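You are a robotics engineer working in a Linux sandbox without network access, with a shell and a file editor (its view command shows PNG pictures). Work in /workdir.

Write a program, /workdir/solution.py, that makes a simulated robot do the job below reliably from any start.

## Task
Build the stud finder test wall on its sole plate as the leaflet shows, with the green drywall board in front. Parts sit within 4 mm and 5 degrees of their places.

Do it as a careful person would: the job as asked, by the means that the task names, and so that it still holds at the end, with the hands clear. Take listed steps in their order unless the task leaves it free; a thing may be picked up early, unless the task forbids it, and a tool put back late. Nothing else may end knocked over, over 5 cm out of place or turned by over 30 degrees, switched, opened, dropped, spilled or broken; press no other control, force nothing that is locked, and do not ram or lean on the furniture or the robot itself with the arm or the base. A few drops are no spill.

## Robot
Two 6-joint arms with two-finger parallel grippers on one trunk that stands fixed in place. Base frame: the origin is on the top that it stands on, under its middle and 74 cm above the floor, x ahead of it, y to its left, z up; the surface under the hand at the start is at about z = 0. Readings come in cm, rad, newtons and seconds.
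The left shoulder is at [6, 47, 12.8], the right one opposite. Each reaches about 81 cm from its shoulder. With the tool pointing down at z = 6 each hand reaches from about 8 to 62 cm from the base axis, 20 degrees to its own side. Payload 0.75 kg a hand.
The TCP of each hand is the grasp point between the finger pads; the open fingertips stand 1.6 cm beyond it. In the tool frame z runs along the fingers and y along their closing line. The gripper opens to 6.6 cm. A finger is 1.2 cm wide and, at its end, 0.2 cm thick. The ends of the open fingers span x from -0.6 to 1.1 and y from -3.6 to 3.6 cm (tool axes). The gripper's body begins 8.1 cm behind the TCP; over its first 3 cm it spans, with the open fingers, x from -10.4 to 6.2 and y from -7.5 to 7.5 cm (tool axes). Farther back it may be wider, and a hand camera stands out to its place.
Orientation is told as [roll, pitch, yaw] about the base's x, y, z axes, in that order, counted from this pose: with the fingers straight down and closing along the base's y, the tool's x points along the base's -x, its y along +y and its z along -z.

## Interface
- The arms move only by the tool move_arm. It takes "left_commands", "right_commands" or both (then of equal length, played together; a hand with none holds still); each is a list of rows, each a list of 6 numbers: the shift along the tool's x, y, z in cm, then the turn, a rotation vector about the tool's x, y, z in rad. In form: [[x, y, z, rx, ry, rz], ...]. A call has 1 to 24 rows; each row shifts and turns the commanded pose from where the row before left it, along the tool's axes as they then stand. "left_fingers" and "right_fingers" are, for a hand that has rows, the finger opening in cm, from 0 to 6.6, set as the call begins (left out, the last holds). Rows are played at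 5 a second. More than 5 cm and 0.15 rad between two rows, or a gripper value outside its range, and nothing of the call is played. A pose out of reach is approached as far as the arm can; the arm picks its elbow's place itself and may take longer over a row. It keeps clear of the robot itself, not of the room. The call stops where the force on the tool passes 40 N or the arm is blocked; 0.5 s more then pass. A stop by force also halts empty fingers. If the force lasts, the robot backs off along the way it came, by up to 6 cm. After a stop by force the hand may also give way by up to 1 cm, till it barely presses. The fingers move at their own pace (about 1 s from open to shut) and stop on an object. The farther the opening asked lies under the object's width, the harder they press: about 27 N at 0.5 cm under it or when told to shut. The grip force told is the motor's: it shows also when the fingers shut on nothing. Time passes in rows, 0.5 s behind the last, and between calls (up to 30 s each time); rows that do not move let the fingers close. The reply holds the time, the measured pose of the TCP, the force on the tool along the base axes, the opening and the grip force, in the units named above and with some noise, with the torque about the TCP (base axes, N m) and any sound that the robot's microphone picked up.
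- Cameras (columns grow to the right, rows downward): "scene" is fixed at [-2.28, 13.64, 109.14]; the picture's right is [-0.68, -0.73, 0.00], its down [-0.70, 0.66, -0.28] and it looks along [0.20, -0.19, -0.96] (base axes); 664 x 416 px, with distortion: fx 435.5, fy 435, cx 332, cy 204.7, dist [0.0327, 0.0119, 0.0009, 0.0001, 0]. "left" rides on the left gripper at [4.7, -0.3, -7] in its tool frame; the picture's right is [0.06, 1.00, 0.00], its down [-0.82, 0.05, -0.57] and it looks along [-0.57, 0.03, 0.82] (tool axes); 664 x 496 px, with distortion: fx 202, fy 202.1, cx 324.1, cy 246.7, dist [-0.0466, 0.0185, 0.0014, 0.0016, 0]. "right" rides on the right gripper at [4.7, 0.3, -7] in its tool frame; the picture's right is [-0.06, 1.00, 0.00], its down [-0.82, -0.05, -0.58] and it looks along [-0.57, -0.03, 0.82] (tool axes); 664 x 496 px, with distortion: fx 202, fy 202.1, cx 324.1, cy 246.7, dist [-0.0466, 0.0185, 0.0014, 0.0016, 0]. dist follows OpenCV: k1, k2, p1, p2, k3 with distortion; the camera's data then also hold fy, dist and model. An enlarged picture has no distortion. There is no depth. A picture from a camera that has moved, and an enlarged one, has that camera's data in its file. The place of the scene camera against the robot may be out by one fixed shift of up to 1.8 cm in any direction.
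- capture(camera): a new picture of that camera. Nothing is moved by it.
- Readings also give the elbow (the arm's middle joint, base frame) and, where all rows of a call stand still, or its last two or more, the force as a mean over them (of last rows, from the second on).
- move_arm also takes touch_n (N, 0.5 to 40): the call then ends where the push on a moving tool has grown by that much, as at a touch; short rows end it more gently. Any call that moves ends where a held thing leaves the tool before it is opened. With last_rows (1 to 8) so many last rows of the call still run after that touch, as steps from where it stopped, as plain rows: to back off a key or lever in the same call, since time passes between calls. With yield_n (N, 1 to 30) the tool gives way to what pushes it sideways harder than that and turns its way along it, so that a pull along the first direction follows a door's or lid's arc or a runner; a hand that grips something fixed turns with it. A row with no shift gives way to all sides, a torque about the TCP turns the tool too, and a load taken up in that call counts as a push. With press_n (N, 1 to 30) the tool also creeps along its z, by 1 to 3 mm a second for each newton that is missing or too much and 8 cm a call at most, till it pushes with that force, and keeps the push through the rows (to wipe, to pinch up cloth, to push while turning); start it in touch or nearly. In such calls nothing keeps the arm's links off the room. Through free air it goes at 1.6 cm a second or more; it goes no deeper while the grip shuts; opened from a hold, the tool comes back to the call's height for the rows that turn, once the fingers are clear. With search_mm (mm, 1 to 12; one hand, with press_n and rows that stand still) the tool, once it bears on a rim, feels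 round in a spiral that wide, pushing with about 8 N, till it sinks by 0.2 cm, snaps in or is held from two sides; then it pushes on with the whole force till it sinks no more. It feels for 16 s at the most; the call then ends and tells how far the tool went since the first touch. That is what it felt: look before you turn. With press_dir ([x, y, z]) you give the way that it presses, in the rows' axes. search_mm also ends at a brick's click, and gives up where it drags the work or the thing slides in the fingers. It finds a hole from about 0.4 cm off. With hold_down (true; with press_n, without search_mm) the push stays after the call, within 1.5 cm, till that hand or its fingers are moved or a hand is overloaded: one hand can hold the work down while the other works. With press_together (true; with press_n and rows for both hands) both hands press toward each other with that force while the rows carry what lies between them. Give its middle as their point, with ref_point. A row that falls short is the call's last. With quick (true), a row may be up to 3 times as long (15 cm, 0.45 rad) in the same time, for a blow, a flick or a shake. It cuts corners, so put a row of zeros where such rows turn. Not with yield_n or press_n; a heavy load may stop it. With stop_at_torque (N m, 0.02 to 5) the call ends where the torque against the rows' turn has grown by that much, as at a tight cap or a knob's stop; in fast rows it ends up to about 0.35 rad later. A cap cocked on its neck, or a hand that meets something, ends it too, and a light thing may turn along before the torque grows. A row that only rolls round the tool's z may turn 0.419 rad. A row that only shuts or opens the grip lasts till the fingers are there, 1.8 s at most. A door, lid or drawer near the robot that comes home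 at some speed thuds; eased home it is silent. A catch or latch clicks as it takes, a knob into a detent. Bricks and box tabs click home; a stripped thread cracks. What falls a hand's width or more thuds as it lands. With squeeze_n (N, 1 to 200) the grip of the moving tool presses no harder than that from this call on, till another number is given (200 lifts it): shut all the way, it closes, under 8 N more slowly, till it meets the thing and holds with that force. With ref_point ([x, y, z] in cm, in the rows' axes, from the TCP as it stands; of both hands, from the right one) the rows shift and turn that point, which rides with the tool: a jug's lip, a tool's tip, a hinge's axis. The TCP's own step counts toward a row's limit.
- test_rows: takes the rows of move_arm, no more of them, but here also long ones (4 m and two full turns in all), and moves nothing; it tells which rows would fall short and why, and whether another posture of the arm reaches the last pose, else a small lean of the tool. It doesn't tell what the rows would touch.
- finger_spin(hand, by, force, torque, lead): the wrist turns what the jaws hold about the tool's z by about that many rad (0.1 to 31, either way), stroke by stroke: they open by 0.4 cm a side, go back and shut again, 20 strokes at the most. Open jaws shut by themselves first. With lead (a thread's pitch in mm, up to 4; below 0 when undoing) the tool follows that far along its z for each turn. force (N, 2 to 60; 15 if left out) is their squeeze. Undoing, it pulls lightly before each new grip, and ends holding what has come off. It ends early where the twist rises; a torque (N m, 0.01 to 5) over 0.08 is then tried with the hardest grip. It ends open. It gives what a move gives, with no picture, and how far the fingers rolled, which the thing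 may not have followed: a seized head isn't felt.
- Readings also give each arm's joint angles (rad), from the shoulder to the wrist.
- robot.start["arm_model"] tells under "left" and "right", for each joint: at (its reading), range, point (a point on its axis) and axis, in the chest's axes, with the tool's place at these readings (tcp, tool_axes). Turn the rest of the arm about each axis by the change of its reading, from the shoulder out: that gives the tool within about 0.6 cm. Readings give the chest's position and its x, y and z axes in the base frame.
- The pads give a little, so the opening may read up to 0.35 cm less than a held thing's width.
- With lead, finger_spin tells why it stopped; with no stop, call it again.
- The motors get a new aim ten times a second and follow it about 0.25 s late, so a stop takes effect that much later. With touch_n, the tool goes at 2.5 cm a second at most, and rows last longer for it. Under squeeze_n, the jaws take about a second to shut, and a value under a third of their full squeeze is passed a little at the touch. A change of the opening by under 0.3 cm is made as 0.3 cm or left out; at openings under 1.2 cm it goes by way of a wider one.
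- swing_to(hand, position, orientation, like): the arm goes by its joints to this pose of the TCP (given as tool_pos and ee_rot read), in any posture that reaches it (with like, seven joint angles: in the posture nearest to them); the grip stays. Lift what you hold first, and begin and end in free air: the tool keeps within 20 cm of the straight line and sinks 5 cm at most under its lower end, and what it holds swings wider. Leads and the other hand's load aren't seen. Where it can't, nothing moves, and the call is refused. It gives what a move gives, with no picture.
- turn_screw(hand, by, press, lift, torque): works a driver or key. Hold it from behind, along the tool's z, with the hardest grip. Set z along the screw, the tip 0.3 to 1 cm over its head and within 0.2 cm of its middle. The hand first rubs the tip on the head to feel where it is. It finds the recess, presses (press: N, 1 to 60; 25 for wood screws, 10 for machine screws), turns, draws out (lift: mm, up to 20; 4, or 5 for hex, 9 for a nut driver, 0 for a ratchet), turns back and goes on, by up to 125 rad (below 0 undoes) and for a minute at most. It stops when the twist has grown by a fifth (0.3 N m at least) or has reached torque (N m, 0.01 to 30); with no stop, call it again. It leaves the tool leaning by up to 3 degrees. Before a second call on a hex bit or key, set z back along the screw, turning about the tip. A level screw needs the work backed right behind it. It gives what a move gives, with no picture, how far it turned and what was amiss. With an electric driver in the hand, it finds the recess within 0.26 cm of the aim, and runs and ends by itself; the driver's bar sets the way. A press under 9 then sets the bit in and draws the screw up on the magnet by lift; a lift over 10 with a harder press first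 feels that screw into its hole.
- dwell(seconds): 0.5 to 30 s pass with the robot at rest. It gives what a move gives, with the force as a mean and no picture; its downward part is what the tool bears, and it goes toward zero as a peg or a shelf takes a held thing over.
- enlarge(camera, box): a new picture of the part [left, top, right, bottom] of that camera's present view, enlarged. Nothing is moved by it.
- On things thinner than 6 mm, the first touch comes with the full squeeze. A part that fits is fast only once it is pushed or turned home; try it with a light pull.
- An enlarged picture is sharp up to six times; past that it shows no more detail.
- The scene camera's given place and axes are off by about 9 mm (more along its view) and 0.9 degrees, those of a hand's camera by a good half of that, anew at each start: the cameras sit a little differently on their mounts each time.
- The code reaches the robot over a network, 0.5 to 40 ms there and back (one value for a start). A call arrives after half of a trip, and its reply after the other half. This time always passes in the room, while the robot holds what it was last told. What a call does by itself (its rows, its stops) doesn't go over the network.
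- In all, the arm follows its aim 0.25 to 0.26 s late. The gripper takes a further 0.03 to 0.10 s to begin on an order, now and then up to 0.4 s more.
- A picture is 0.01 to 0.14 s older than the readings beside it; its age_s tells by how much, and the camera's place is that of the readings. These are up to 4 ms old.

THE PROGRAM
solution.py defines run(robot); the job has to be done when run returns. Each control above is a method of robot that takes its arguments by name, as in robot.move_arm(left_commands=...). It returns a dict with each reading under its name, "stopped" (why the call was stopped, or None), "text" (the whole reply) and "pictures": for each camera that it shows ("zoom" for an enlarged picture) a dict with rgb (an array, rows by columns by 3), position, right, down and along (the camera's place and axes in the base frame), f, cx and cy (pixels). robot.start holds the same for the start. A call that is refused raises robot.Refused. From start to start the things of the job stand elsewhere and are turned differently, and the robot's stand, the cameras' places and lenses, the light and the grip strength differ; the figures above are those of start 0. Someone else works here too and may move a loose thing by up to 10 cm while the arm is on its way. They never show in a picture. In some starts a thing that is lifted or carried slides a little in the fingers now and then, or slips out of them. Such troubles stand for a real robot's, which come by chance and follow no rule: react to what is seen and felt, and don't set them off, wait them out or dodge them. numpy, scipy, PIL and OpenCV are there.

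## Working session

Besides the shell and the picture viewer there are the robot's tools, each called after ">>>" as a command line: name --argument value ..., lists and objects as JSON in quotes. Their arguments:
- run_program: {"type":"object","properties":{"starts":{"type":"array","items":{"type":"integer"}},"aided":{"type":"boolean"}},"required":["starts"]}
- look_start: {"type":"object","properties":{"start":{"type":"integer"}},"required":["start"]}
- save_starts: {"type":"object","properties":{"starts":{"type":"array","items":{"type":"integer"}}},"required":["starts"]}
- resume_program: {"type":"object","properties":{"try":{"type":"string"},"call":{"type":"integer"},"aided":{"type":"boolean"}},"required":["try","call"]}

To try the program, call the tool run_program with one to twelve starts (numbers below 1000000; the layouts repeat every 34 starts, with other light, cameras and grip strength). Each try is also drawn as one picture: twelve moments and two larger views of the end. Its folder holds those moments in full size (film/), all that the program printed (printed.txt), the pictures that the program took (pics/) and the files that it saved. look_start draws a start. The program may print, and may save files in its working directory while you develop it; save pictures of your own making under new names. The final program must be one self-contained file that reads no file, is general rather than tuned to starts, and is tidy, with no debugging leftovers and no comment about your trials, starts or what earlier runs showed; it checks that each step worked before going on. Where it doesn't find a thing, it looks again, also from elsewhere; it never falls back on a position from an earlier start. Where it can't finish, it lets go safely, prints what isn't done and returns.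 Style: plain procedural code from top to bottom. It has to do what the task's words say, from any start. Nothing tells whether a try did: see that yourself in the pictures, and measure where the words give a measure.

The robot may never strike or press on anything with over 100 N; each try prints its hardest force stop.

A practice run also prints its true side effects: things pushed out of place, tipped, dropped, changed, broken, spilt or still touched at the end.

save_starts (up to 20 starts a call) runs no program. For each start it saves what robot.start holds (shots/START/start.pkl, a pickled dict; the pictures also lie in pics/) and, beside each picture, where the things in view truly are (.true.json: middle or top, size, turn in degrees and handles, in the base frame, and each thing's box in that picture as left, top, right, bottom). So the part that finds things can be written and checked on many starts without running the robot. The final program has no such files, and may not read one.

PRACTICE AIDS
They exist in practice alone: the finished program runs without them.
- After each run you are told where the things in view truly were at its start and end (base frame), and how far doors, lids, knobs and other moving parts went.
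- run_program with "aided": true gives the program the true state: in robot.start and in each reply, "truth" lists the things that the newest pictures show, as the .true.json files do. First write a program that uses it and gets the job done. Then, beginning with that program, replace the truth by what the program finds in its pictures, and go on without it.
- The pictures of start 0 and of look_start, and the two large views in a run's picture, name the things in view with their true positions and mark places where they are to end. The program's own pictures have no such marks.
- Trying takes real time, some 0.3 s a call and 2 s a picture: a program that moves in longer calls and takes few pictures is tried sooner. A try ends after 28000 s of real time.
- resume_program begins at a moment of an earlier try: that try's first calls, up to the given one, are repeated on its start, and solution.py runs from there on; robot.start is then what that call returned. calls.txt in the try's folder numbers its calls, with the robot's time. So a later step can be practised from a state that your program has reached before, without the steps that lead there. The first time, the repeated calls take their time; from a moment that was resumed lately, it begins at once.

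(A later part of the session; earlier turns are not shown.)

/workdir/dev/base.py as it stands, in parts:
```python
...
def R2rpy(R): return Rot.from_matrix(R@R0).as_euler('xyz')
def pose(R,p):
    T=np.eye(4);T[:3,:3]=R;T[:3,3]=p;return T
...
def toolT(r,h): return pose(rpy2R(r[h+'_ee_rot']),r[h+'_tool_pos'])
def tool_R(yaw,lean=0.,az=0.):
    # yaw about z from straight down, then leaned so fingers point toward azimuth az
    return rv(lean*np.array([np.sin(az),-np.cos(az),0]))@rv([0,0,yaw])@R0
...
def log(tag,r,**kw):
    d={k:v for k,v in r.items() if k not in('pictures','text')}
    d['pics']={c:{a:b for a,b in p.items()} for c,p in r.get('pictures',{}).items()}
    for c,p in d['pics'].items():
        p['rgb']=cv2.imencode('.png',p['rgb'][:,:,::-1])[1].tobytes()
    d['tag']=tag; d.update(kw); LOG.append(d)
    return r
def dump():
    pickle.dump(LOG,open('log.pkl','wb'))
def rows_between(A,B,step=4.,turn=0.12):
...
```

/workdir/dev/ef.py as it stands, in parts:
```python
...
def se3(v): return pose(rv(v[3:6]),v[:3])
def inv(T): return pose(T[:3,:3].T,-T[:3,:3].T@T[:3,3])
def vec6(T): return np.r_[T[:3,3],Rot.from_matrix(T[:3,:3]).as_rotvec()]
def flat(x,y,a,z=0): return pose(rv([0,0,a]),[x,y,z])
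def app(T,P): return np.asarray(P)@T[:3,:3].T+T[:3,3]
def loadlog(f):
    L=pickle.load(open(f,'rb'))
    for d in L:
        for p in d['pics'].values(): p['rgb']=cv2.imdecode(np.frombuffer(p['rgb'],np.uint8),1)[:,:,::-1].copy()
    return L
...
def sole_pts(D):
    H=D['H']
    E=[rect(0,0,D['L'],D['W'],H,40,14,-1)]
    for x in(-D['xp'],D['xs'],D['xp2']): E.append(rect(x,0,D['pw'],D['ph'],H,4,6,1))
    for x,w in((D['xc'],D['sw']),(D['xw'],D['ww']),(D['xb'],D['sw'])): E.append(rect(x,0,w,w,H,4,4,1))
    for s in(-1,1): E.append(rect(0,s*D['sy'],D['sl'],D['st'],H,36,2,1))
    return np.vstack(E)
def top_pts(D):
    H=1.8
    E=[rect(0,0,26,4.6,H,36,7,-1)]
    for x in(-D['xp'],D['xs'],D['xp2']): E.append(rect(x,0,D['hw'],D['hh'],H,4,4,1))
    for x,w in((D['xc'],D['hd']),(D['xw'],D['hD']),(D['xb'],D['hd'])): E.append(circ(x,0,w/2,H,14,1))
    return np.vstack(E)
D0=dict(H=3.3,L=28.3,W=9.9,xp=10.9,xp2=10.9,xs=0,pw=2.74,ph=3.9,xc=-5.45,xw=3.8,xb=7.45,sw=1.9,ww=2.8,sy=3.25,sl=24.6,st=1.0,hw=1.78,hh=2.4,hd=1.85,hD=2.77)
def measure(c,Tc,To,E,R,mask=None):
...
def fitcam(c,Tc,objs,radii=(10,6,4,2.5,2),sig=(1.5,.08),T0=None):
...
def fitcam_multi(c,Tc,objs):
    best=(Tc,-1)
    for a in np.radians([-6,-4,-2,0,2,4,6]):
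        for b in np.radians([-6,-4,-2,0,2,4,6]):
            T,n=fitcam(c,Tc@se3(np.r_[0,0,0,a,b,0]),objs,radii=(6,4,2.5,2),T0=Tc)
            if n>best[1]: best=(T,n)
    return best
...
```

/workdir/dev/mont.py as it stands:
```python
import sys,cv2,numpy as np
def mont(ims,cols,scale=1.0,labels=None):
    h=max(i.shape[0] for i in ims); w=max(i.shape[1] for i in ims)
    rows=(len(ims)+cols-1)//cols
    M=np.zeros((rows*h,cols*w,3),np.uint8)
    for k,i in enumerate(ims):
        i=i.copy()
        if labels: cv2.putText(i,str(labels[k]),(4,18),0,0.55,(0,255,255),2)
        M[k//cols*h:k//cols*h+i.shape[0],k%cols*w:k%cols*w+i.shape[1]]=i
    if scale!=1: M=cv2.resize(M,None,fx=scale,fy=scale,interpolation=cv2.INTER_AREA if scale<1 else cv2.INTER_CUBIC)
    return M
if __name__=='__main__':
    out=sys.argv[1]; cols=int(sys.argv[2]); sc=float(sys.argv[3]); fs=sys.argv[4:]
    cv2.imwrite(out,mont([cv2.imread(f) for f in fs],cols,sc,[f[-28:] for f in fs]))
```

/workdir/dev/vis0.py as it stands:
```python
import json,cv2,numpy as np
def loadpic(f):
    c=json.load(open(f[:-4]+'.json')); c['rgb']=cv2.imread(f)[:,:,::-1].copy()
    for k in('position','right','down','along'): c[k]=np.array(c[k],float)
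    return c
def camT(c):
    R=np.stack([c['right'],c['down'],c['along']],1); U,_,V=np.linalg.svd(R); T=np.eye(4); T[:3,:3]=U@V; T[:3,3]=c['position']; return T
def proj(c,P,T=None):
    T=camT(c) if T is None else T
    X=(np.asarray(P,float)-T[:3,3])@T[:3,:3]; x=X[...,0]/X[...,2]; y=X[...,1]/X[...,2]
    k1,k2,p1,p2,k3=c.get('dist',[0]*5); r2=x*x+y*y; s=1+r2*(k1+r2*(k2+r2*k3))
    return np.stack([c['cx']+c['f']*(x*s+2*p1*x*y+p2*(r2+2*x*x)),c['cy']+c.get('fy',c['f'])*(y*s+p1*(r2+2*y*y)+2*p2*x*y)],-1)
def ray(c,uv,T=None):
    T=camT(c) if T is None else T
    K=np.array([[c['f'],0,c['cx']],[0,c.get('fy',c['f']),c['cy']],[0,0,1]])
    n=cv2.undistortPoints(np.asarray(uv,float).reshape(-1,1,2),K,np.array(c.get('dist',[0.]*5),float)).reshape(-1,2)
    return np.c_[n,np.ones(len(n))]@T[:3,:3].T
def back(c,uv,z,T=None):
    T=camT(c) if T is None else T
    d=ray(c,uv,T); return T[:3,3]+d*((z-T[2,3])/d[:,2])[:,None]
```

View /tmp/m1.png

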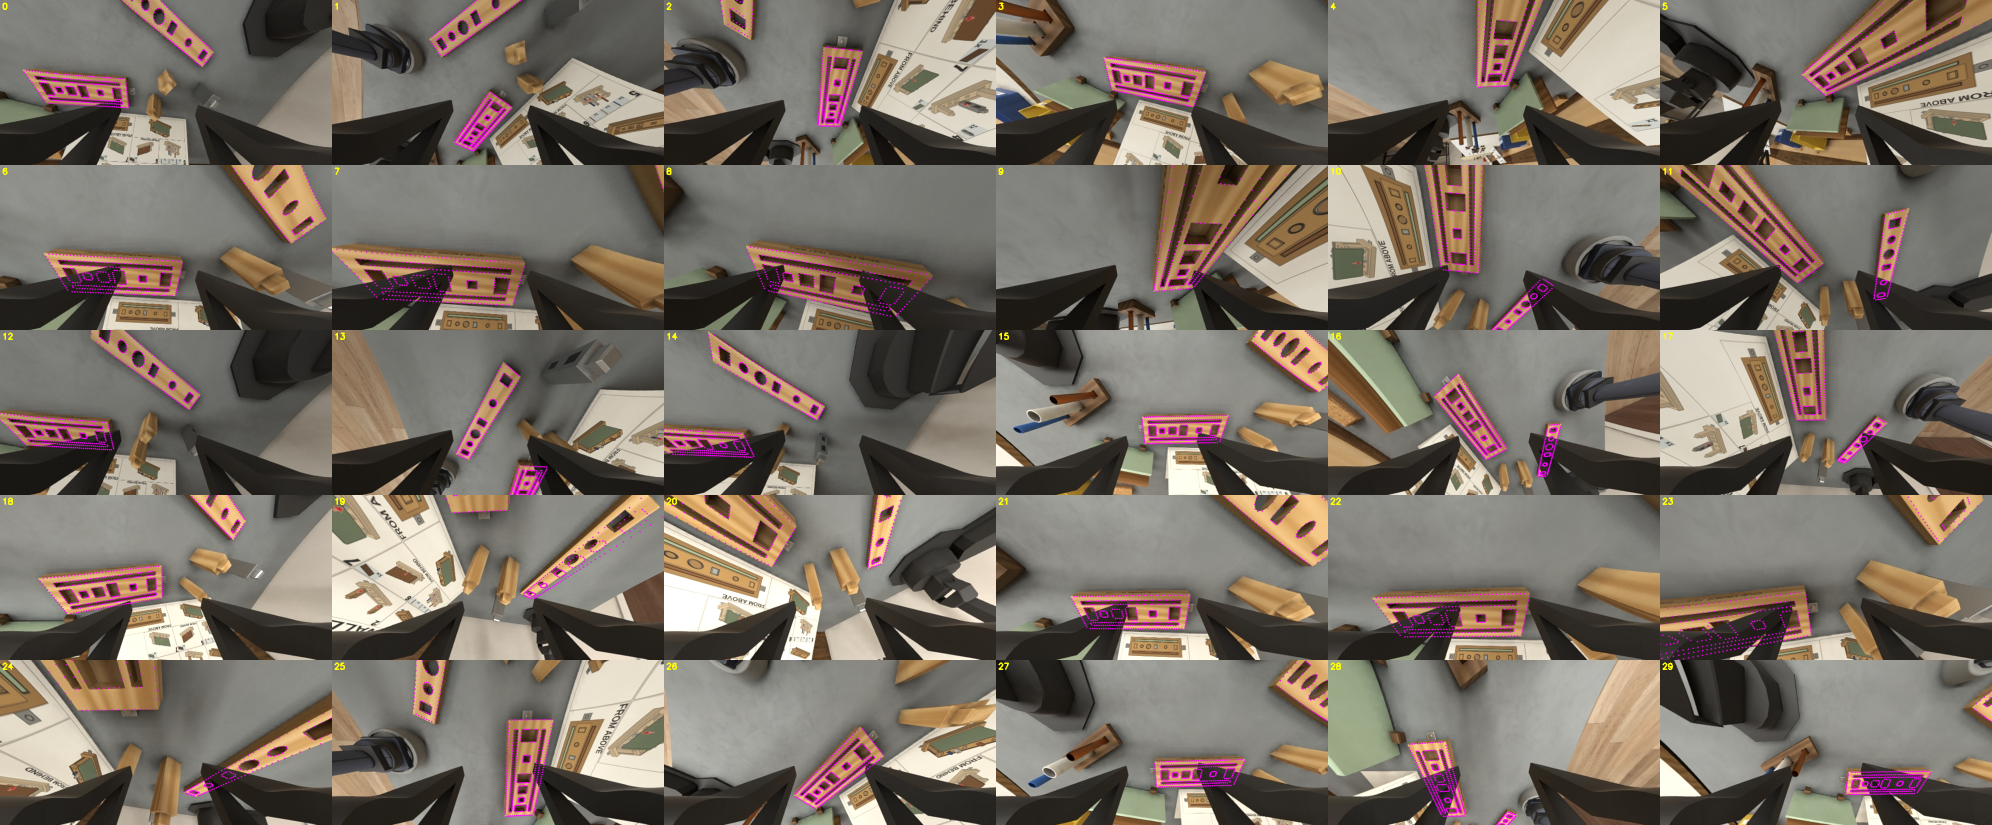

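```bash
cd /workdir/dev && cat >> ef.py <<'E'
SH={'left':np.array([6,47,12.8]),'right':np.array([6,-47,12.8])}
L1,L2,L3,BEND=30.585,30.0,19.97,0.196
def Rz(a): c,s=np.cos(a),np.sin(a); return np.array([[c,-s,0],[s,c,0],[0,0,1.]])
def Ry(a): c,s=np.cos(a),np.sin(a); return np.array([[c,0,s],[0,1,0],[-s,0,c]])
def fk(h,q,full=False):
    A=Rz(q[0]); el=SH[h]+A@Ry(q[1]+BEND)[:,2]*L1; F=A@Ry(q[1]+q[2]); w=el+F[:,2]*L2; G=F@Rz(q[3]); R=G@Ry(q[4])@Rz(q[5])
    T=pose(R,w+R[:,2]*L3)
    if full: return T,np.array([SH[h],SH[h],el,w,w,w]),np.array([[0,0,1],A[:,1],A[:,1],F[:,2],G[:,1],R[:,2]])
    return T
def ik(h,T):
    w=T[:3,3]-L3*T[:3,2]-SH[h]; a=np.arctan2(w[1],w[0]); D=np.linalg.norm(w); up=np.arccos(w[2]/D)
    b=up-np.arccos(np.clip((L1**2+D*D-L2**2)/(2*L1*D),-1,1)); f=up+np.arccos(np.clip((L2**2+D*D-L1**2)/(2*L2*D),-1,1))
    W=(Rz(a)@Ry(f)).T@T[:3,:3]
    return np.array([a,b-BEND,f-b+BEND,np.arctan2(W[1,2],W[0,2]),np.arccos(W[2,2]),np.arctan2(W[2,1],-W[2,0])])
def qread(r,h):
    q=np.array(r[h+'_joint angles'])[[0,1,3,4,5,6]]
    return q*([-1,1,1,-1,1,-1] if h=='left' else 1)
E
cat > a2.py <<'E'
from ef import *
LL=loadlog('/workdir/runs/004_start4/log.pkl'); s=LL[0]; L=LL[1:]
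M={h:inv(toolT(s,h))@camT(s['pics'][h]) for h in SH}
for h in SH: print(h,vec6(M[h]),vec6(inv(fk(h,qread(s,h)))@toolT(s,h)),ik(h,toolT(s,h))-qread(s,h))
Ts=pickle.load(open('/tmp/a1.pkl','rb'))
use=[i for i in range(30) if i not in(19,)]
keys=[k for k in D0 if k not in ('xs',)]
x=np.r_[[D0[k] for k in keys],31.35,-8.3,np.radians(-89.4),np.radians(-116),np.zeros(6*len(use))]
nk=len(keys)
def unpack(x):
    D=dict(D0);D.update(zip(keys,x[:nk]))
    return D,[(flat(*x[nk:nk+3]),sole_pts(D)),(flat(13.1,18.3,x[nk+3]),top_pts(D))],[Ts[i]@se3(x[nk+4+6*j:nk+10+6*j]) for j,i in enumerate(use)]
from scipy.sparse import lil_matrix
for R in(3,2):
    D,objs,C=unpack(x); cs=[L[i]['pics'][L[i]['tag']] for i in use]
    Ms=[[measure(c,T,To,E,R) for To,E in objs] for c,T in zip(cs,C)]
    def f(x):
        D,objs,C=unpack(x)
        return np.concatenate([((proj(c,app(To,E[m[2],:3]),T)-m[0][m[2]])*m[1][m[2]]).sum(1) for c,T,mm in zip(cs,C,Ms) for (To,E),m in zip(objs,mm)]+[[(x[nk+3]-np.radians(-116))/.0003]])
    n=[sum(m[2].sum() for m in mm) for mm in Ms]; S=lil_matrix((sum(n)+1,len(x))); S[:,:nk+4]=1; o=0
    for j,k in enumerate(n): S[o:o+k,nk+4+6*j:nk+10+6*j]=1; o+=k
    r=least_squares(f,x,jac_sparsity=S,loss='cauchy',f_scale=.4,x_scale='jac',max_nfev=25); x=r.x
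    print({k:round(float(v),3) for k,v in zip(keys,x)},x[nk:nk+2],np.degrees(x[nk+2:nk+4]),np.median(abs(r.fun)))
D,objs,C=unpack(x)
pickle.dump([(L[i]['tag'],ik(L[i]['tag'],camT(c)@inv(M[L[i]['tag']])),ik(L[i]['tag'],L[i]['cmd']),T,k,M[L[i]['tag']]) for i,c,T,k in zip(use,cs,C,n)],open('/tmp/a2.pkl','wb'))
E
time python3 a2.py
cat > a3.py <<'E'
from ef import *
A=pickle.load(open('/tmp/a2.pkl','rb'))
for h in SH:
    B=[a for a in A if a[0]==h and a[4]>150]
    def grav(q):
        T,P,X=fk(h,q,True); com=[(P[1]+P[2])/2,(P[2]+P[3])/2,T[:3,3]-13*T[:3,2]+0*T[:3,0]]; m=[.8,.7,.9]
        return np.array([sum(np.cross(c-P[j],[0,0,-mm*9.81])@X[j]/100 for k,(c,mm) in enumerate(zip(com,m)) if k>=[0,0,1,1,2,2][j]) for j in range(6)])
    for name,use in(('off+mount',[1,1,0,0,0]),('+sag',[1,1,1,0,0]),('+base',[1,1,1,1,0]),('+backlash',[1,1,1,1,1])):
        sig=np.r_[[.05]*6,[.5]*3,[.01]*3,[.01]*6,[.5]*3,[.01]*3,[.5]*6]*np.maximum(np.repeat(use,6),1e-4)
        def f(x):
            x=x*sig
            return np.array([vec6(inv(a[3])@pose(np.eye(3),SH[h])@se3(x[18:24])@pose(np.eye(3),-SH[h])@fk(h,a[1]+x[:6]+x[12:18]*grav(a[1])+x[24:30]*(a[2]-a[1]))@a[5]@se3(x[6:12]))*[1,1,1,57.3,57.3,57.3] for a in B])
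        r=least_squares(lambda x:np.r_[(f(x)/[.1,.1,.1,.15,.15,.15]).ravel(),x],np.zeros(30)); x=r.x*sig
        print(h,name,'rms',f(r.x).std(0),'\n   off',np.degrees(x[:6]),'mount',x[6:9],np.degrees(x[9:12]),'sag',np.degrees(x[12:18]),'base',x[18:21],np.degrees(x[21:24]),x[24:])
    for a in B: print(np.degrees(a[1]),np.degrees(a[1]-a[2]),grav(a[1]))
E
python3 a3.py
```

```text
left [ 4.8  -0.31 -7.02 -0.49 -0.46  1.46] [ 0.   -0.05  0.02  0.   -0.    0.  ] [-0. -0.  0. -0. -0. -0.]
right [ 4.69  0.22 -7.07 -0.47 -0.5   1.58] [ 0.   -0.02  0.    0.    0.    0.  ] [ 0. -0.  0. -0.  0.  0.]
{'H': 3.291, 'L': 28.305, 'W': 10.099, 'xp': 10.911, 'xp2': 10.916, 'pw': 2.716, 'ph': 3.912, 'xc': -5.458, 'xw': 3.83, 'xb': 7.475, 'sw': 1.889, 'ww': 2.81, 'sy': 3.225, 'sl': 24.455, 'st': 1.057, 'hw': 1.746, 'hh': 2.381, 'hd': 1.775, 'hD': 2.688} [31.35 -8.28] [ -89.5  -115.94] 0.12436448439457802
{'H': 3.287, 'L': 28.308, 'W': 10.103, 'xp': 10.913, 'xp2': 10.917, 'pw': 2.717, 'ph': 3.913, 'xc': -5.459, 'xw': 3.829, 'xb': 7.473, 'sw': 1.891, 'ww': 2.811, 'sy': 3.227, 'sl': 24.458, 'st': 1.057, 'hw': 1.745, 'hh': 2.38, 'hd': 1.776, 'hD': 2.689} [31.35 -8.27] [ -89.52 -115.92] 0.11439866458482581
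left off+mount rms [0.12 0.2  0.09 0.39 0.18 0.21] 
   off [ 0.22  0.5  -1.76  1.55  1.98 -1.92] mount [ 0.27 -0.27  0.96] [-0.58 -0.1  -0.2 ] sag [ 0. -0.  0.  0. -0.  0.] base [ 0. -0.  0.] [-0.  0. -0.] [-0. -0.  0.  0. -0. -0.]
left +sag rms [0.12 0.19 0.08 0.39 0.18 0.21] 
   off [ 0.22  0.55 -2.68  1.56  2.02 -1.92] mount [ 0.27 -0.27  0.97] [-0.58 -0.1  -0.2 ] sag [-0.   -0.01  0.25  0.19 -0.33  0.  ] base [ 0. -0.  0.] [-0.  0.  0.] [-0. -0.  0.  0. -0. -0.]
left +base rms [0.08 0.14 0.08 0.35 0.16 0.2 ] 
   off [ 0.   -1.86 -1.78  1.96  1.37 -2.12] mount [ 0.31 -0.3   0.96] [-0.55 -0.09 -0.21] sag [ 0.    0.05  0.44  0.09 -0.7  -0.  ] base [ 0.17 -0.46  0.22] [0.96 0.76 0.  ] [-0. -0.  0.  0. -0. -0.]
left +backlash rms [0.08 0.15 0.07 0.35 0.14 0.17] 
   off [ 0.07 -1.78 -1.54  2.2   1.39 -2.03] mount [ 0.31 -0.32  0.96] [-0.56 -0.06 -0.19] sag [ 0.    0.05  0.37  0.06 -0.66 -0.  ] base [ 0.12 -0.47  0.22] [0.79 0.87 0.  ] [-0.23 -0.06  0.09  0.08  0.04 -0.28]
[-64.16   1.42  75.45   0.59 103.88 -63.92] [-0.72  0.02  0.98  0.59 -0.25 -0.48] [ 0.    4.89  3.57 -0.01 -0.01 -0.  ]
[-66.85  11.67  61.71   0.84 107.51  -7.03] [-0.23  0.49  0.14  0.84  0.26 -0.42] [ 0.    5.85  3.52 -0.01 -0.01 -0.  ]
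[-67.26  11.64  67.65   0.15  87.22  22.98] [-0.87  1.5  -0.66  1.08  0.64 -0.56] [ 0.    6.09  3.76 -0.    0.14  0.  ]
[-69.08  16.34  65.4    0.66  79.6  -68.52] [-0.18  0.6   0.16  1.05  0.57  0.37] [ 0.    6.62  3.84 -0.01  0.2  -0.  ]
[-72.14  17.42  75.23   2.78  52.82  17.1 ] [-0.58  0.24 -0.15  1.65  0.37 -0.93] [ 0.    6.9   4.02 -0.02  0.35 -0.  ]
[-72.06  17.68  75.45   2.37  52.62 -26.85] [-0.5   0.49  0.07  1.24  0.17  0.12] [ 0.    6.92  4.02 -0.02  0.35  0.  ]
[-71.67  29.3   58.24   1.23  93.33 -71.23] [-0.47  0.43  0.5   1.23 -0.07 -0.03] [ 0.    7.57  3.67 -0.01 -0.01 -0.  ]
[-69.45  31.    65.62   1.22  83.47 -69.77] [-0.41  0.06 -0.14  1.22  0.16 -0.72] [ 0.    7.69  3.65 -0.01 -0.   -0.  ]
[-71.9   37.4   57.27   1.54  71.64 -71.96] [0.16 0.52 0.45 0.97 0.32 0.21] [ 0.    8.32  3.81 -0.02  0.15  0.  ]
[-72.56  28.91  77.29   2.68  45.86  16.47] [-0.29  2.06 -0.49  1.08  0.46 -0.44] [ 0.    7.69  3.82 -0.02  0.29  0.  ]
[ -72.     22.73   63.51    1.56   85.97 -161.37] [-0.71  1.68  0.31  1.34  0.21 -0.08] [ 0.    7.11  3.75 -0.02  0.08  0.  ]
[ -71.46   30.7    48.19    0.88  102.19 -116.88] [-0.26  0.3   0.74  0.88  0.05 -0.68] [ 0.    7.61  3.6  -0.01 -0.01 -0.  ]
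[-66.82 -10.88  96.94   1.05  94.38 -67.04] [-0.78  0.99  0.02  1.05 -0.57 -1.  ] [ 0.    3.7   3.67 -0.01 -0.    0.  ]
[-72.69 -17.47 110.6    0.86  87.31  16.63] [-0.43  0.76  0.11  0.86 -0.42 -1.11] [ 0.    3.02  3.67 -0.01 -0.    0.  ]
[-65.84 -31.84 113.41   0.95  98.29 -65.09] [-1.04  0.19  0.16  0.95 -0.49 -0.29] [ 0.    1.53  3.64 -0.01  0.   -0.  ]
right off+mount rms [0.18 0.25 0.15 0.23 0.31 0.27] 
   off [-0.81  0.09 -0.98  0.57  1.38 -2.58] mount [-0.36  0.24 -0.14] [ 0.34 -0.17 -0.19] sag [ 0. -0. -0.  0. -0. -0.] base [ 0. -0.  0.] [ 0.  0. -0.] [ 0. -0. -0.  0.  0. -0.]
right +sag rms [0.18 0.24 0.15 0.23 0.3  0.27] 
   off [-0.81  0.07 -0.57  0.56  1.35 -2.58] mount [-0.36  0.26 -0.16] [ 0.35 -0.16 -0.19] sag [-0.    0.   -0.1   0.22 -0.25  0.  ] base [ 0. -0.  0.] [ 0.  0. -0.] [ 0. -0. -0.  0.  0. -0.]
right +base rms [0.1  0.12 0.05 0.12 0.17 0.17] 
   off [ 0.49  0.7  -1.48 -0.34  1.03 -1.4 ] mount [-0.24 -0.14  0.22] [ 0.36 -0.3  -0.25] sag [-0.   -0.01  0.17  0.02  0.01 -0.  ] base [ 0.65 -0.45  0.7 ] [0.64 0.67 0.02] [ 0. -0. -0.  0.  0. -0.]
right +backlash rms [0.09 0.11 0.06 0.12 0.15 0.14] 
   off [ 0.43  0.64 -1.31 -0.55  0.88 -1.53] mount [-0.24 -0.12  0.2 ] [ 0.38 -0.32 -0.26] sag [ 0.   -0.01  0.17 -0.01  0.05  0.  ] base [ 0.58 -0.4   0.73] [0.7  0.66 0.02] [ 0.17 -0.1  -0.06  0.24  0.09 -0.2 ]
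[ 63.8    1.11  75.89  -0.64 103.64  63.39] [ 0.37 -0.28  1.41 -0.64 -0.49 -0.05] [ 0.    4.86  3.58  0.01 -0.01 -0.  ]
[ 66.73  11.2   62.47  -0.84 107.14   7.06] [ 0.12  0.02  0.9  -0.84 -0.1   0.45] [ 0.    5.81  3.52  0.01 -0.01  0.  ]
[ 66.92  11.2   67.73   0.06  86.87 -23.19] [ 0.52  1.07 -0.59 -0.87  0.29  0.34] [ 0.    6.05  3.76 -0.    0.15  0.  ]
[69.04 16.15 65.53 -0.51 79.51 68.69] [ 0.15  0.41  0.3  -0.89  0.47 -0.2 ] [0.   6.6  3.84 0.01 0.2  0.  ]
[71.95 17.5  75.53 -2.52 52.84 26.95] [ 0.39  0.32  0.15 -1.39  0.39 -0.02] [ 0.    6.9   4.02  0.02  0.34 -0.  ]
[71.51 29.01 58.92 -0.85 93.13 70.61] [ 0.31  0.13  1.19 -0.85 -0.26 -0.59] [ 0.    7.54  3.66  0.01 -0.01  0.  ]
[68.97 31.45 64.98 -0.78 83.8  68.97] [-0.07  0.51 -0.78 -0.78  0.49 -0.08] [ 0.    7.72  3.65  0.01 -0.    0.  ]
[ 72.5   28.62  77.62  -2.88  45.55 -16.4 ] [ 0.23  1.77 -0.16 -1.28  0.16  0.51] [ 0.    7.67  3.82  0.02  0.29 -0.  ]
[ 71.48  22.75  63.37  -1.05  85.76 160.8 ] [ 0.19  1.7   0.17 -0.82  0.   -0.49] [0.   7.11 3.76 0.01 0.09 0.  ]
[ 71.21  30.83  47.98  -0.67 102.1  116.81] [ 0.01  0.42  0.52 -0.67 -0.04  0.61] [ 0.    7.62  3.6   0.01 -0.01  0.  ]
[ 66.78 -11.2   96.93  -0.89  94.64  67.07] [ 0.74  0.67  0.01 -0.89 -0.31  1.04] [ 0.    3.67  3.66  0.01 -0.    0.  ]
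[ 72.27 -17.81 110.7   -0.76  87.38 -17.06] [ 0.02  0.42  0.2  -0.76 -0.35  0.69] [ 0.    2.98  3.67  0.01 -0.    0.  ]
real	0m10.436s
user	0m10.320s
sys	0m0.300s
```

```bash
cd /workdir && cat dev/base.py > solution.py; cat >> solution.py <<'E'
def run(robot):
    r=log('start',robot.start)
    cmd={h:toolT(r,h) for h in('left','right')}
    def go(h,T,still=0,**kw):
        rows=rows_between(cmd[h],T)+[[0]*6]*still
        for i in range(0,len(rows),24):
            r=robot.move_arm(**{h+'_commands':rows[i:i+24]},**kw)
        cmd[h]=T
        return r
    def shot(h,T,tag,**kw):
        r=dict(go(h,T,**kw)); r['pictures']=robot.capture(camera=h)['pictures']
        log(tag,r,cmd=T,h=h)
    d=np.radians
    h='left'
    go(h,pose(tool_R(0),[25,25,30]));go(h,pose(tool_R(0),[25,0,28]))
    T=pose(tool_R(0,d(12),d(-70)),[33,-6,15.5])
    shot(h,T,'step')
    for i in range(2): shot(h,T,'step')
    for ax in range(3):
        for s in [1]*5+[-1]*10+[1]*5:
            T=T.copy();T[ax,3]+=.15*s
            shot(h,T,'step')
    go(h,pose(tool_R(0),[25,0,28]))
    for h,s in(('left',1),('right',-1)):
        T=pose(tool_R(d(0),d(0),0),[8,s*10,30]) if 0 else pose(tool_R(0),[45,s*47,30])
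        if h=='left': go(h,pose(tool_R(0),[28,40,30]));T=pose(tool_R(0),[42,52,16])
        else: go(h,pose(tool_R(0),[16,-18,28]));T=pose(tool_R(d(90)),[16,-14,14])
        for o in(6.6,5.5,4.4,3.3,2.2,1.2,0.3,6.6):
            shot(h,T,'finger',still=6,**{h+'_fingers':o})
    dump()
E
```

```text
(no output)
```

>>> run_program --starts '[4]'

```text
start 4: the program ran to its end; ended at 101 s after 163 calls; force stops 0; side effects: none; picture: runs/005_start4/film.png
truly, at the start (base frame, cm): pine stud middle [25.0, 17.9, 6.7], turned -127.0 degrees; steel stud middle [27.8, 30.5, 6.7], turned -112.0 degrees; pine stud middle [33.0, 15.3, 6.7], turned -43.0 degrees; top plate middle [13.1, 18.3, 0.9], turned -116.0 degrees; copper pipe middle [19.0, -35.8, 8.5], turned -64.0 degrees; white pipe middle [21.9, -41.7, 8.5], turned -63.0 degrees; blue conduit middle [24.7, -47.5, 8.5], turned -64.0 degrees; drywall board middle [38.7, -30.7, 7.3], turned -106.0 degrees; plywood board middle [44.4, -32.3, 7.3], turned -106.0 degrees; pipe block middle [21.9, -41.7, 1.5], turned -64.0 degrees; board stand middle [41.6, -31.5, 1.3], turned -106.0 degrees; sanding block middle [67.0, -38.0, 1.5], turned -98.0 degrees; parts bin middle [63.0, -64.0, 6.3], turned -86.0 degrees; test wall leaflet middle [49.8, 7.5, 13.3], turned -92.0 degrees
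truly, at the end (base frame, cm): pine stud middle [25.0, 17.9, 6.7], turned -127.0 degrees; steel stud middle [27.8, 30.5, 6.7], turned -112.0 degrees; pine stud middle [33.0, 15.3, 6.7], turned -43.0 degrees; top plate middle [13.1, 18.3, 0.9], turned -116.0 degrees; copper pipe middle [19.0, -35.8, 8.5], turned -64.0 degrees; white pipe middle [21.9, -41.7, 8.5], turned -63.0 degrees; drywall board middle [38.7, -30.7, 7.3], turned -106.0 degrees; plywood board middle [44.4, -32.3, 7.3], turned -106.0 degrees; pipe block middle [21.9, -41.7, 1.5], turned -64.0 degrees; board stand middle [41.6, -31.5, 1.3], turned -106.0 degrees; test wall leaflet middle [49.8, 7.5, 13.3], turned -92.0 degrees
```

```bash
cd /workdir/dev && cat >> ef.py <<'E'
D0.update(H=3.29,L=28.3,W=10.1,xp=10.915,xp2=10.915,pw=2.72,ph=3.92,xc=-5.458,xw=3.83,xb=7.473,sw=1.9,ww=2.8,sy=3.225,sl=24.45,st=1.05,hw=1.75,hh=2.38,hd=1.78,hD=2.69)
E
cat > a4.py <<'E'
from ef import *
LL=loadlog('/workdir/runs/005_start4/log.pkl'); s=LL[0]; L=[d for d in LL if d['tag']=='step']
h='left'; M=inv(toolT(s,h))@camT(s['pics'][h])@se3(np.r_[.27,-.27,.96,np.radians([-.58,-.1,-.2])])
So=flat(31.35,-8.27,np.radians(-89.52)); objs=[(So,sole_pts(D0))]
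E=None
for d in L:
    c=d['pics'][h]; Tc=camT(c)
    if E is None: T,n=fitcam_multi(c,Tc,objs)
    else: T=Tc@E
    T,n=fitcam(c,T,objs,radii=(4,3,2,2),T0=Tc); E=inv(Tc)@T
    tr=T@inv(M); rd=toolT(d,h); cm=d['cmd']; tip=[0,0,11]
    if d is L[0]: c0,r0,t0=app(cm,tip),app(rd,tip),app(tr,tip)
    print(n,'cmd',10*(app(cm,tip)-c0),'read',np.round(10*(app(rd,tip)-r0),1),'true-read',np.round(10*(app(tr,tip)-t0-app(rd,tip)+r0),1),'dq',np.degrees(ik(h,rd)-ik(h,cm)))
from mont import mont
F=[d for d in LL if d['tag']=='finger']
print([d[d['h']+'_opening'] for d in F])
cv2.imwrite('/tmp/m1.png',mont([F[i]['pics'][F[i]['h']]['rgb'][:,:,::-1] for i in(0,3,6,8,11,14)],3,1))
E
python3 a4.py
```

```text
334 cmd [0. 0. 0.] read [0. 0. 0.] true-read [0. 0. 0.] dq [ 0.56 -5.61 10.67  0.67 -4.53  0.6 ]
324 cmd [0. 0. 0.] read [-0.  -0.6 -1.2] true-read [ 0.6 -0.3 -1.3] dq [ 0.54 -5.47 10.64  0.65 -4.64  0.7 ]
334 cmd [0. 0. 0.] read [-0.  -0.6 -1.4] true-read [ 0.6 -0.2 -1.3] dq [ 0.54 -5.48 10.69  0.65 -4.69  0.7 ]
335 cmd [1.5 0.  0. ] read [-0.9  0.6 -2.6] true-read [ 1.1 -0.9 -0.5] dq [ 0.43 -5.73 11.35  0.59 -4.73  0.68]
316 cmd [3. 0. 0.] read [-0.6  1.5 -4.7] true-read [ 0.8 -0.6 -1.3] dq [ 0.35 -5.86 11.96  0.64 -4.91  0.59]
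317 cmd [4.5 0.  0. ] read [ 1.8  1.4 -4.2] true-read [ 0.5 -0.8 -1.3] dq [ 0.43 -5.79 11.77  0.63 -4.79  0.68]
314 cmd [6. 0. 0.] read [ 2.8  0.7 -4.6] true-read [ 0.8 -0.7 -1.2] dq [ 0.35 -5.83 11.94  0.64 -4.93  0.67]
316 cmd [7.5 0.  0. ] read [ 4.1  1.  -4.7] true-read [ 0.8 -0.5 -1.1] dq [ 0.35 -6.15 12.58  0.64 -5.25  0.68]
307 cmd [6. 0. 0.] read [ 4.2  0.9 -4.8] true-read [ 0.8 -0.4 -1.1] dq [ 0.49 -5.65 11.65  0.61 -4.81  0.8 ]
307 cmd [4.5 0.  0. ] read [ 4.9 -0.3 -5. ] true-read [ 0.7 -0.4 -0.9] dq [ 0.62 -5.11 10.69  0.6  -4.6   0.94]
307 cmd [3. 0. 0.] read [ 4.7  0.1 -5.8] true-read [ 0.7 -0.4 -1.2] dq [ 0.79 -4.59  9.86  0.53 -4.12  1.07]
303 cmd [1.5 0.  0. ] read [ 3.6  0.8 -9.6] true-read [ 0.8 -0.3 -1.3] dq [ 0.87 -4.34 10.06  0.49 -4.37  1.14]
295 cmd [0. 0. 0.] read [  1.8   1.1 -14.1] true-read [ 1.3 -0.1 -0.4] dq [ 0.86 -3.9  10.04  0.48 -4.45  1.05]
298 cmd [-1.5  0.   0. ] read [  0.1   1.2 -16.6] true-read [ 1.  -0.2 -1.3] dq [ 0.88 -3.65 10.    0.41 -4.51  1.16]
309 cmd [-3.  0.  0.] read [ -1.4   1.5 -16. ] true-read [ 1.  -0.3 -1.3] dq [ 0.89 -3.63  9.84  0.4  -4.36  1.17]
320 cmd [-4.5  0.   0. ] read [ -2.3   2.  -16.4] true-read [ 0.8 -0.6 -1.7] dq [ 0.95 -3.52  9.69  0.44 -4.27  1.11]
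317 cmd [-6.  0.  0.] read [ -4.2   1.2 -16.3] true-read [ 0.8 -0.4 -1.2] dq [ 0.84 -3.45  9.55  0.52 -4.31  1.06]
329 cmd [-7.5  0.   0. ] read [ -5.    1.4 -16.4] true-read [ 0.9 -0.5 -1.4] dq [ 0.9  -3.34  9.35  0.52 -4.22  0.99]
331 cmd [-6.  0.  0.] read [ -5.6   2.3 -16.5] true-read [ 0.9 -0.7 -1.3] dq [ 0.8  -3.82 10.24  0.45 -4.52  1.01]
316 cmd [-4.5  0.   0. ] read [ -5.6   2.6 -15.1] true-read [ 0.7 -0.6 -1.6] dq [ 0.62 -4.07 10.44  0.58 -4.4   0.9 ]
327 cmd [-3.  0.  0.] read [ -5.3   1.8 -13.2] true-read [ 0.9 -0.6 -1.1] dq [ 0.49 -4.39 10.71  0.57 -4.53  0.78]
328 cmd [-1.5  0.   0. ] read [ -5.1   1.4 -12.3] true-read [ 0.9 -0.5 -1.4] dq [ 0.38 -4.75 11.22  0.54 -4.79  0.68]
325 cmd [0. 0. 0.] read [-3.   1.4 -8.5] true-read [ 0.9 -0.8 -1.3] dq [ 0.4  -5.19 11.36  0.61 -4.78  0.61]
319 cmd [0.  1.5 0. ] read [-1.4  0.7 -8.4] true-read [ 0.7 -0.3 -1.1] dq [ 0.44 -4.42  9.95  0.62 -4.34  0.65]
318 cmd [0. 3. 0.] read [ -1.5   2.3 -12.2] true-read [ 0.8 -0.7 -1.2] dq [ 0.41 -3.69  9.23  0.67 -4.    0.71]
309 cmd [0.  4.5 0. ] read [ -1.5   5.  -16.2] true-read [ 0.7 -0.9 -1.5] dq [ 0.48 -3.4   9.38  0.66 -4.11  0.7 ]
303 cmd [0. 6. 0.] read [ -1.5   5.8 -16.3] true-read [ 0.9 -0.6 -1.4] dq [ 0.44 -3.05  8.74  0.66 -3.81  0.65]
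314 cmd [0.  7.5 0. ] read [ -2.    7.5 -15.3] true-read [ 0.8 -0.8 -1.4] dq [ 0.41 -3.03  8.5   0.67 -3.59  0.61]
309 cmd [0. 6. 0.] read [ -1.9   7.6 -15.3] true-read [ 0.7 -0.8 -1.3] dq [ 0.5  -3.62  9.58  0.65 -4.08  0.71]
308 cmd [0.  4.5 0. ] read [ -1.4   7.  -12.1] true-read [ 0.6 -0.7 -1.6] dq [ 0.6  -4.33 10.34  0.62 -4.38  0.89]
311 cmd [0. 3. 0.] read [-0.8  5.6 -8.9] true-read [ 0.7 -0.4 -1.7] dq [ 0.63 -4.97 10.97  0.63 -4.71  0.9 ]
320 cmd [0.  1.5 0. ] read [ 0.3  3.4 -5. ] true-read [ 0.7 -0.3 -1.3] dq [ 0.67 -5.34 11.    0.69 -4.72  0.97]
307 cmd [0. 0. 0.] read [ 0.9  2.6 -5. ] true-read [ 0.6 -0.4 -1.2] dq [ 0.81 -5.58 11.48  0.55 -4.9   1.17]
315 cmd [ 0.  -1.5  0. ] read [ 1.6  1.1 -5.2] true-read [ 0.6 -0.3 -1.1] dq [ 0.82 -5.83 12.03  0.64 -5.25  1.2 ]
308 cmd [ 0. -3.  0.] read [ 2.2 -0.7 -5.4] true-read [ 0.8 -0.2 -1.1] dq [ 0.92 -5.93 12.31  0.52 -5.43  1.18]
310 cmd [ 0.  -4.5  0. ] read [ 2.5 -1.7 -5.2] true-read [ 0.9 -0.3 -1.2] dq [ 0.97 -6.39 13.18  0.51 -5.84  1.24]
308 cmd [ 0. -6.  0.] read [ 2.3 -3.2 -5.2] true-read [ 0.9 -0.4 -1.3] dq [ 0.95 -6.87 14.15  0.52 -6.33  1.24]
302 cmd [ 0.  -7.5  0. ] read [ 2.4 -5.1 -5.3] true-read [ 0.6 -0.  -1.5] dq [ 0.93 -7.28 15.02  0.52 -6.79  1.24]
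308 cmd [ 0. -6.  0.] read [ 3.1 -6.2 -4.6] true-read [ 0.7 -0.6 -1.1] dq [ 0.86 -6.05 12.56  0.55 -5.77  1.16]
314 cmd [ 0.  -4.5  0. ] read [  1.9  -4.4 -10.6] true-read [ 0.9 -0.5 -1.4] dq [ 0.77 -4.99 11.58  0.56 -5.26  1.01]
293 cmd [ 0. -3.  0.] read [  0.9  -2.4 -16.9] true-read [ 0.7 -0.7 -1.2] dq [ 0.69 -4.11 11.01  0.62 -5.01  0.89]
296 cmd [ 0.  -1.5  0. ] read [  0.2  -1.3 -16.6] true-read [ 0.7 -0.6 -1.4] dq [ 0.61 -3.82 10.36  0.64 -4.66  0.8 ]
314 cmd [0. 0. 0.] read [ -0.7   0.6 -16.1] true-read [ 0.7 -0.7 -1.3] dq [ 0.55 -3.85 10.29  0.65 -4.56  0.73]
315 cmd [0.  0.  1.5] read [ -1.1   1.1 -16.1] true-read [ 0.5 -0.1 -1.5] dq [ 0.55 -4.11 11.05  0.63 -4.98  0.74]
313 cmd [0. 0. 3.] read [ -1.9   3.  -16.3] true-read [ 0.7 -0.8 -1.1] dq [ 0.56 -4.28 11.65  0.64 -5.02  0.73]
312 cmd [0.  0.  4.5] read [ -2.    2.7 -12.7] true-read [ 0.9 -0.6 -1.4] dq [ 0.56 -4.46 11.61  0.58 -4.9   0.74]
316 cmd [0. 0. 6.] read [ -2.    2.7 -11.6] true-read [ 0.9 -0.5 -1.5] dq [ 0.59 -4.83 12.39  0.52 -5.42  0.78]
315 cmd [0.  0.  7.5] read [-1.7  2.1 -7.8] true-read [ 0.8 -0.3 -1.4] dq [ 0.57 -4.99 12.3   0.57 -5.32  0.78]
315 cmd [0. 0. 6.] read [-1.3  1.7 -7.5] true-read [ 0.7 -0.5 -1.3] dq [ 0.54 -4.75 11.5   0.65 -4.87  0.75]
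306 cmd [0.  0.  4.5] read [-0.6  0.2 -7.2] true-read [ 0.9 -0.3 -1.2] dq [ 0.59 -4.57 10.87  0.53 -4.75  0.8 ]
312 cmd [0. 0. 3.] read [ 0.6 -1.4 -6.7] true-read [ 0.6 -0.5 -1.3] dq [ 0.55 -4.38 10.21  0.66 -4.66  0.74]
315 cmd [0.  0.  1.5] read [ -0.2  -0.2 -12.4] true-read [ 0.7 -0.4 -1.1] dq [ 0.58 -4.26 10.68  0.58 -4.9   0.79]
307 cmd [0. 0. 0.] read [ -0.1   0.  -13.7] true-read [ 0.5 -0.4 -1.4] dq [ 0.57 -3.98 10.12  0.64 -4.51  0.77]
310 cmd [ 0.   0.  -1.5] read [ -0.2  -0.4 -14.8] true-read [ 0.8 -0.2 -1.2] dq [ 0.57 -3.94  9.97  0.58 -4.5   0.76]
302 cmd [ 0.  0. -3.] read [ -0.2  -0.2 -17. ] true-read [ 0.8 -0.5 -1.4] dq [ 0.55 -3.74  9.7   0.64 -4.33  0.73]
310 cmd [ 0.   0.  -4.5] read [ -0.   -0.5 -18. ] true-read [ 0.9 -0.5 -1.2] dq [ 0.58 -3.69  9.51  0.58 -4.3   0.77]
296 cmd [ 0.  0. -6.] read [  0.1  -0.3 -20.4] true-read [ 0.6 -0.5 -1.3] dq [ 0.57 -3.48  9.28  0.63 -4.17  0.74]
295 cmd [ 0.   0.  -7.5] read [ -0.2   0.1 -23. ] true-read [ 0.6 -0.4 -1.4] dq [ 0.6  -3.29  9.12  0.58 -4.05  0.75]
296 cmd [ 0.  0. -6.] read [ -0.4   0.6 -23.1] true-read [ 0.6 -0.6 -1.3] dq [ 0.57 -3.42  9.64  0.64 -4.34  0.74]
301 cmd [ 0.   0.  -4.5] read [ -0.9   1.5 -22.9] true-read [ 0.8 -0.7 -1.3] dq [ 0.59 -3.59 10.2   0.59 -4.57  0.75]
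302 cmd [ 0.  0. -3.] read [ -1.6   3.  -21.7] true-read [ 0.6 -0.6 -1.3] dq [ 0.56 -3.77 10.54  0.68 -4.46  0.7 ]
300 cmd [ 0.   0.  -1.5] read [ -2.    3.4 -21.2] true-read [ 0.8 -0.4 -1.2] dq [ 0.59 -4.   11.17  0.58 -4.79  0.74]
306 cmd [0. 0. 0.] read [ -2.2   4.  -20.2] true-read [ 0.7 -0.5 -1.3] dq [ 0.59 -4.26 11.73  0.61 -5.04  0.75]
[6.61, 5.51, 4.41, 3.31, 2.2, 1.19, 0.2, 6.61, 6.61, 5.51, 4.41, 3.31, 2.2, 1.19, 0.2, 6.61]
```

View /tmp/m1.png

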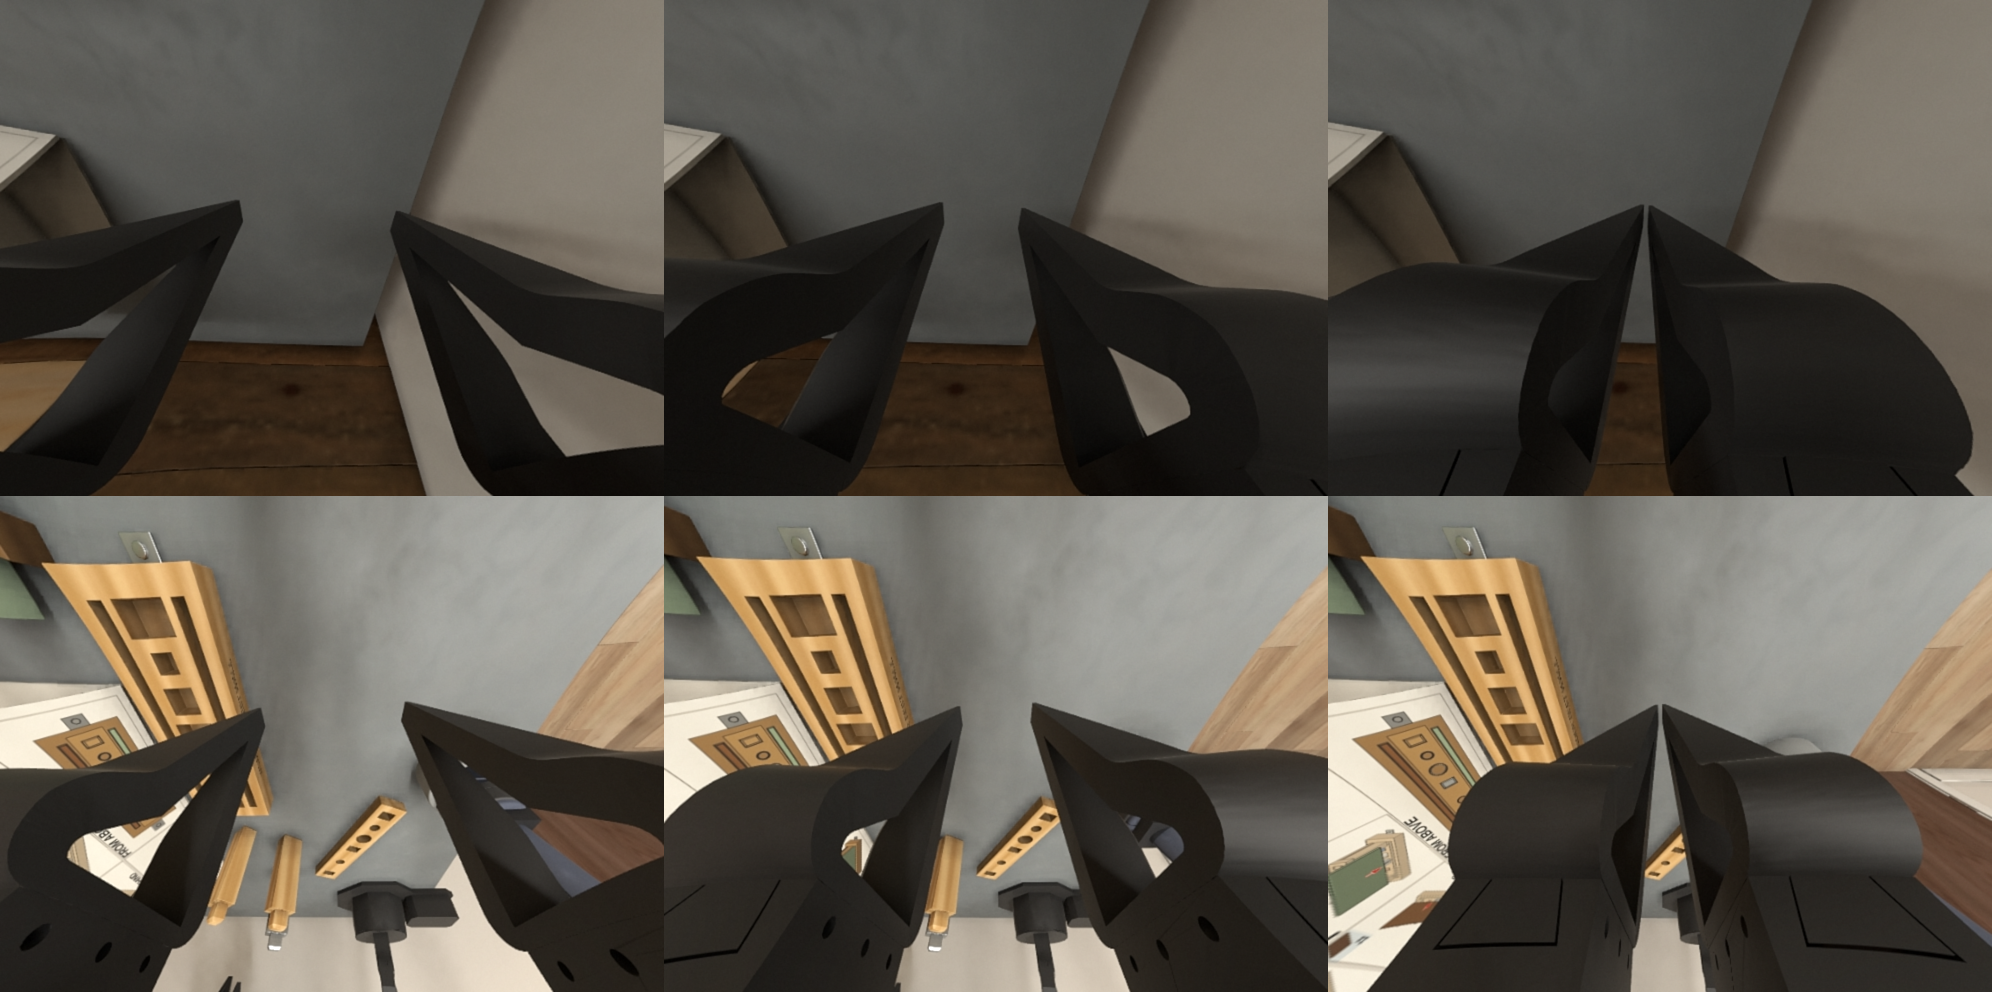

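```bash
cd /workdir && python3 - <<'E'
s=open('dev/ef.py').read(); i=s.index("SH={"); j=s.index("D0.update")
open('dev/kin.py','w').write("def inv(T): return pose(T[:3,:3].T,-T[:3,:3].T@T[:3,3])\n"+s[i:j])
E
cat dev/base.py dev/kin.py > solution.py; cat >> solution.py <<'E'
def run(robot):
    r=log('start',robot.start); d=np.radians
    h='left'
    for T in (pose(tool_R(0,d(30),d(-65)),[30,-5,26]),pose(tool_R(d(-40)),[25,25,28])):
        r=robot.swing_to(hand=h,position=list(T[:3,3]),orientation=list(R2rpy(T[:3,:3])))
        print(r['text'])
        q=ik(h,T); log('swing',r,q=q.copy())
        for i in range(2):
            r=robot.move_arm(left_commands=[[0]*6]*2); log('still',r,q=q.copy())
        for j in range(6):
            for s in [1]*6+[-1]*12+[1]*6:
                q2=q.copy(); q2[j]+=d(.3)*s
                r=robot.move_arm(left_commands=rows_between(fk(h,q),fk(h,q2))+[[0]*6]*2); q=q2
                log('j%d'%j,r,q=q.copy())
        r=robot.dwell(seconds=10); log('dwell',r,q=q.copy())
    dump()
E
```

```text
(no output)
```

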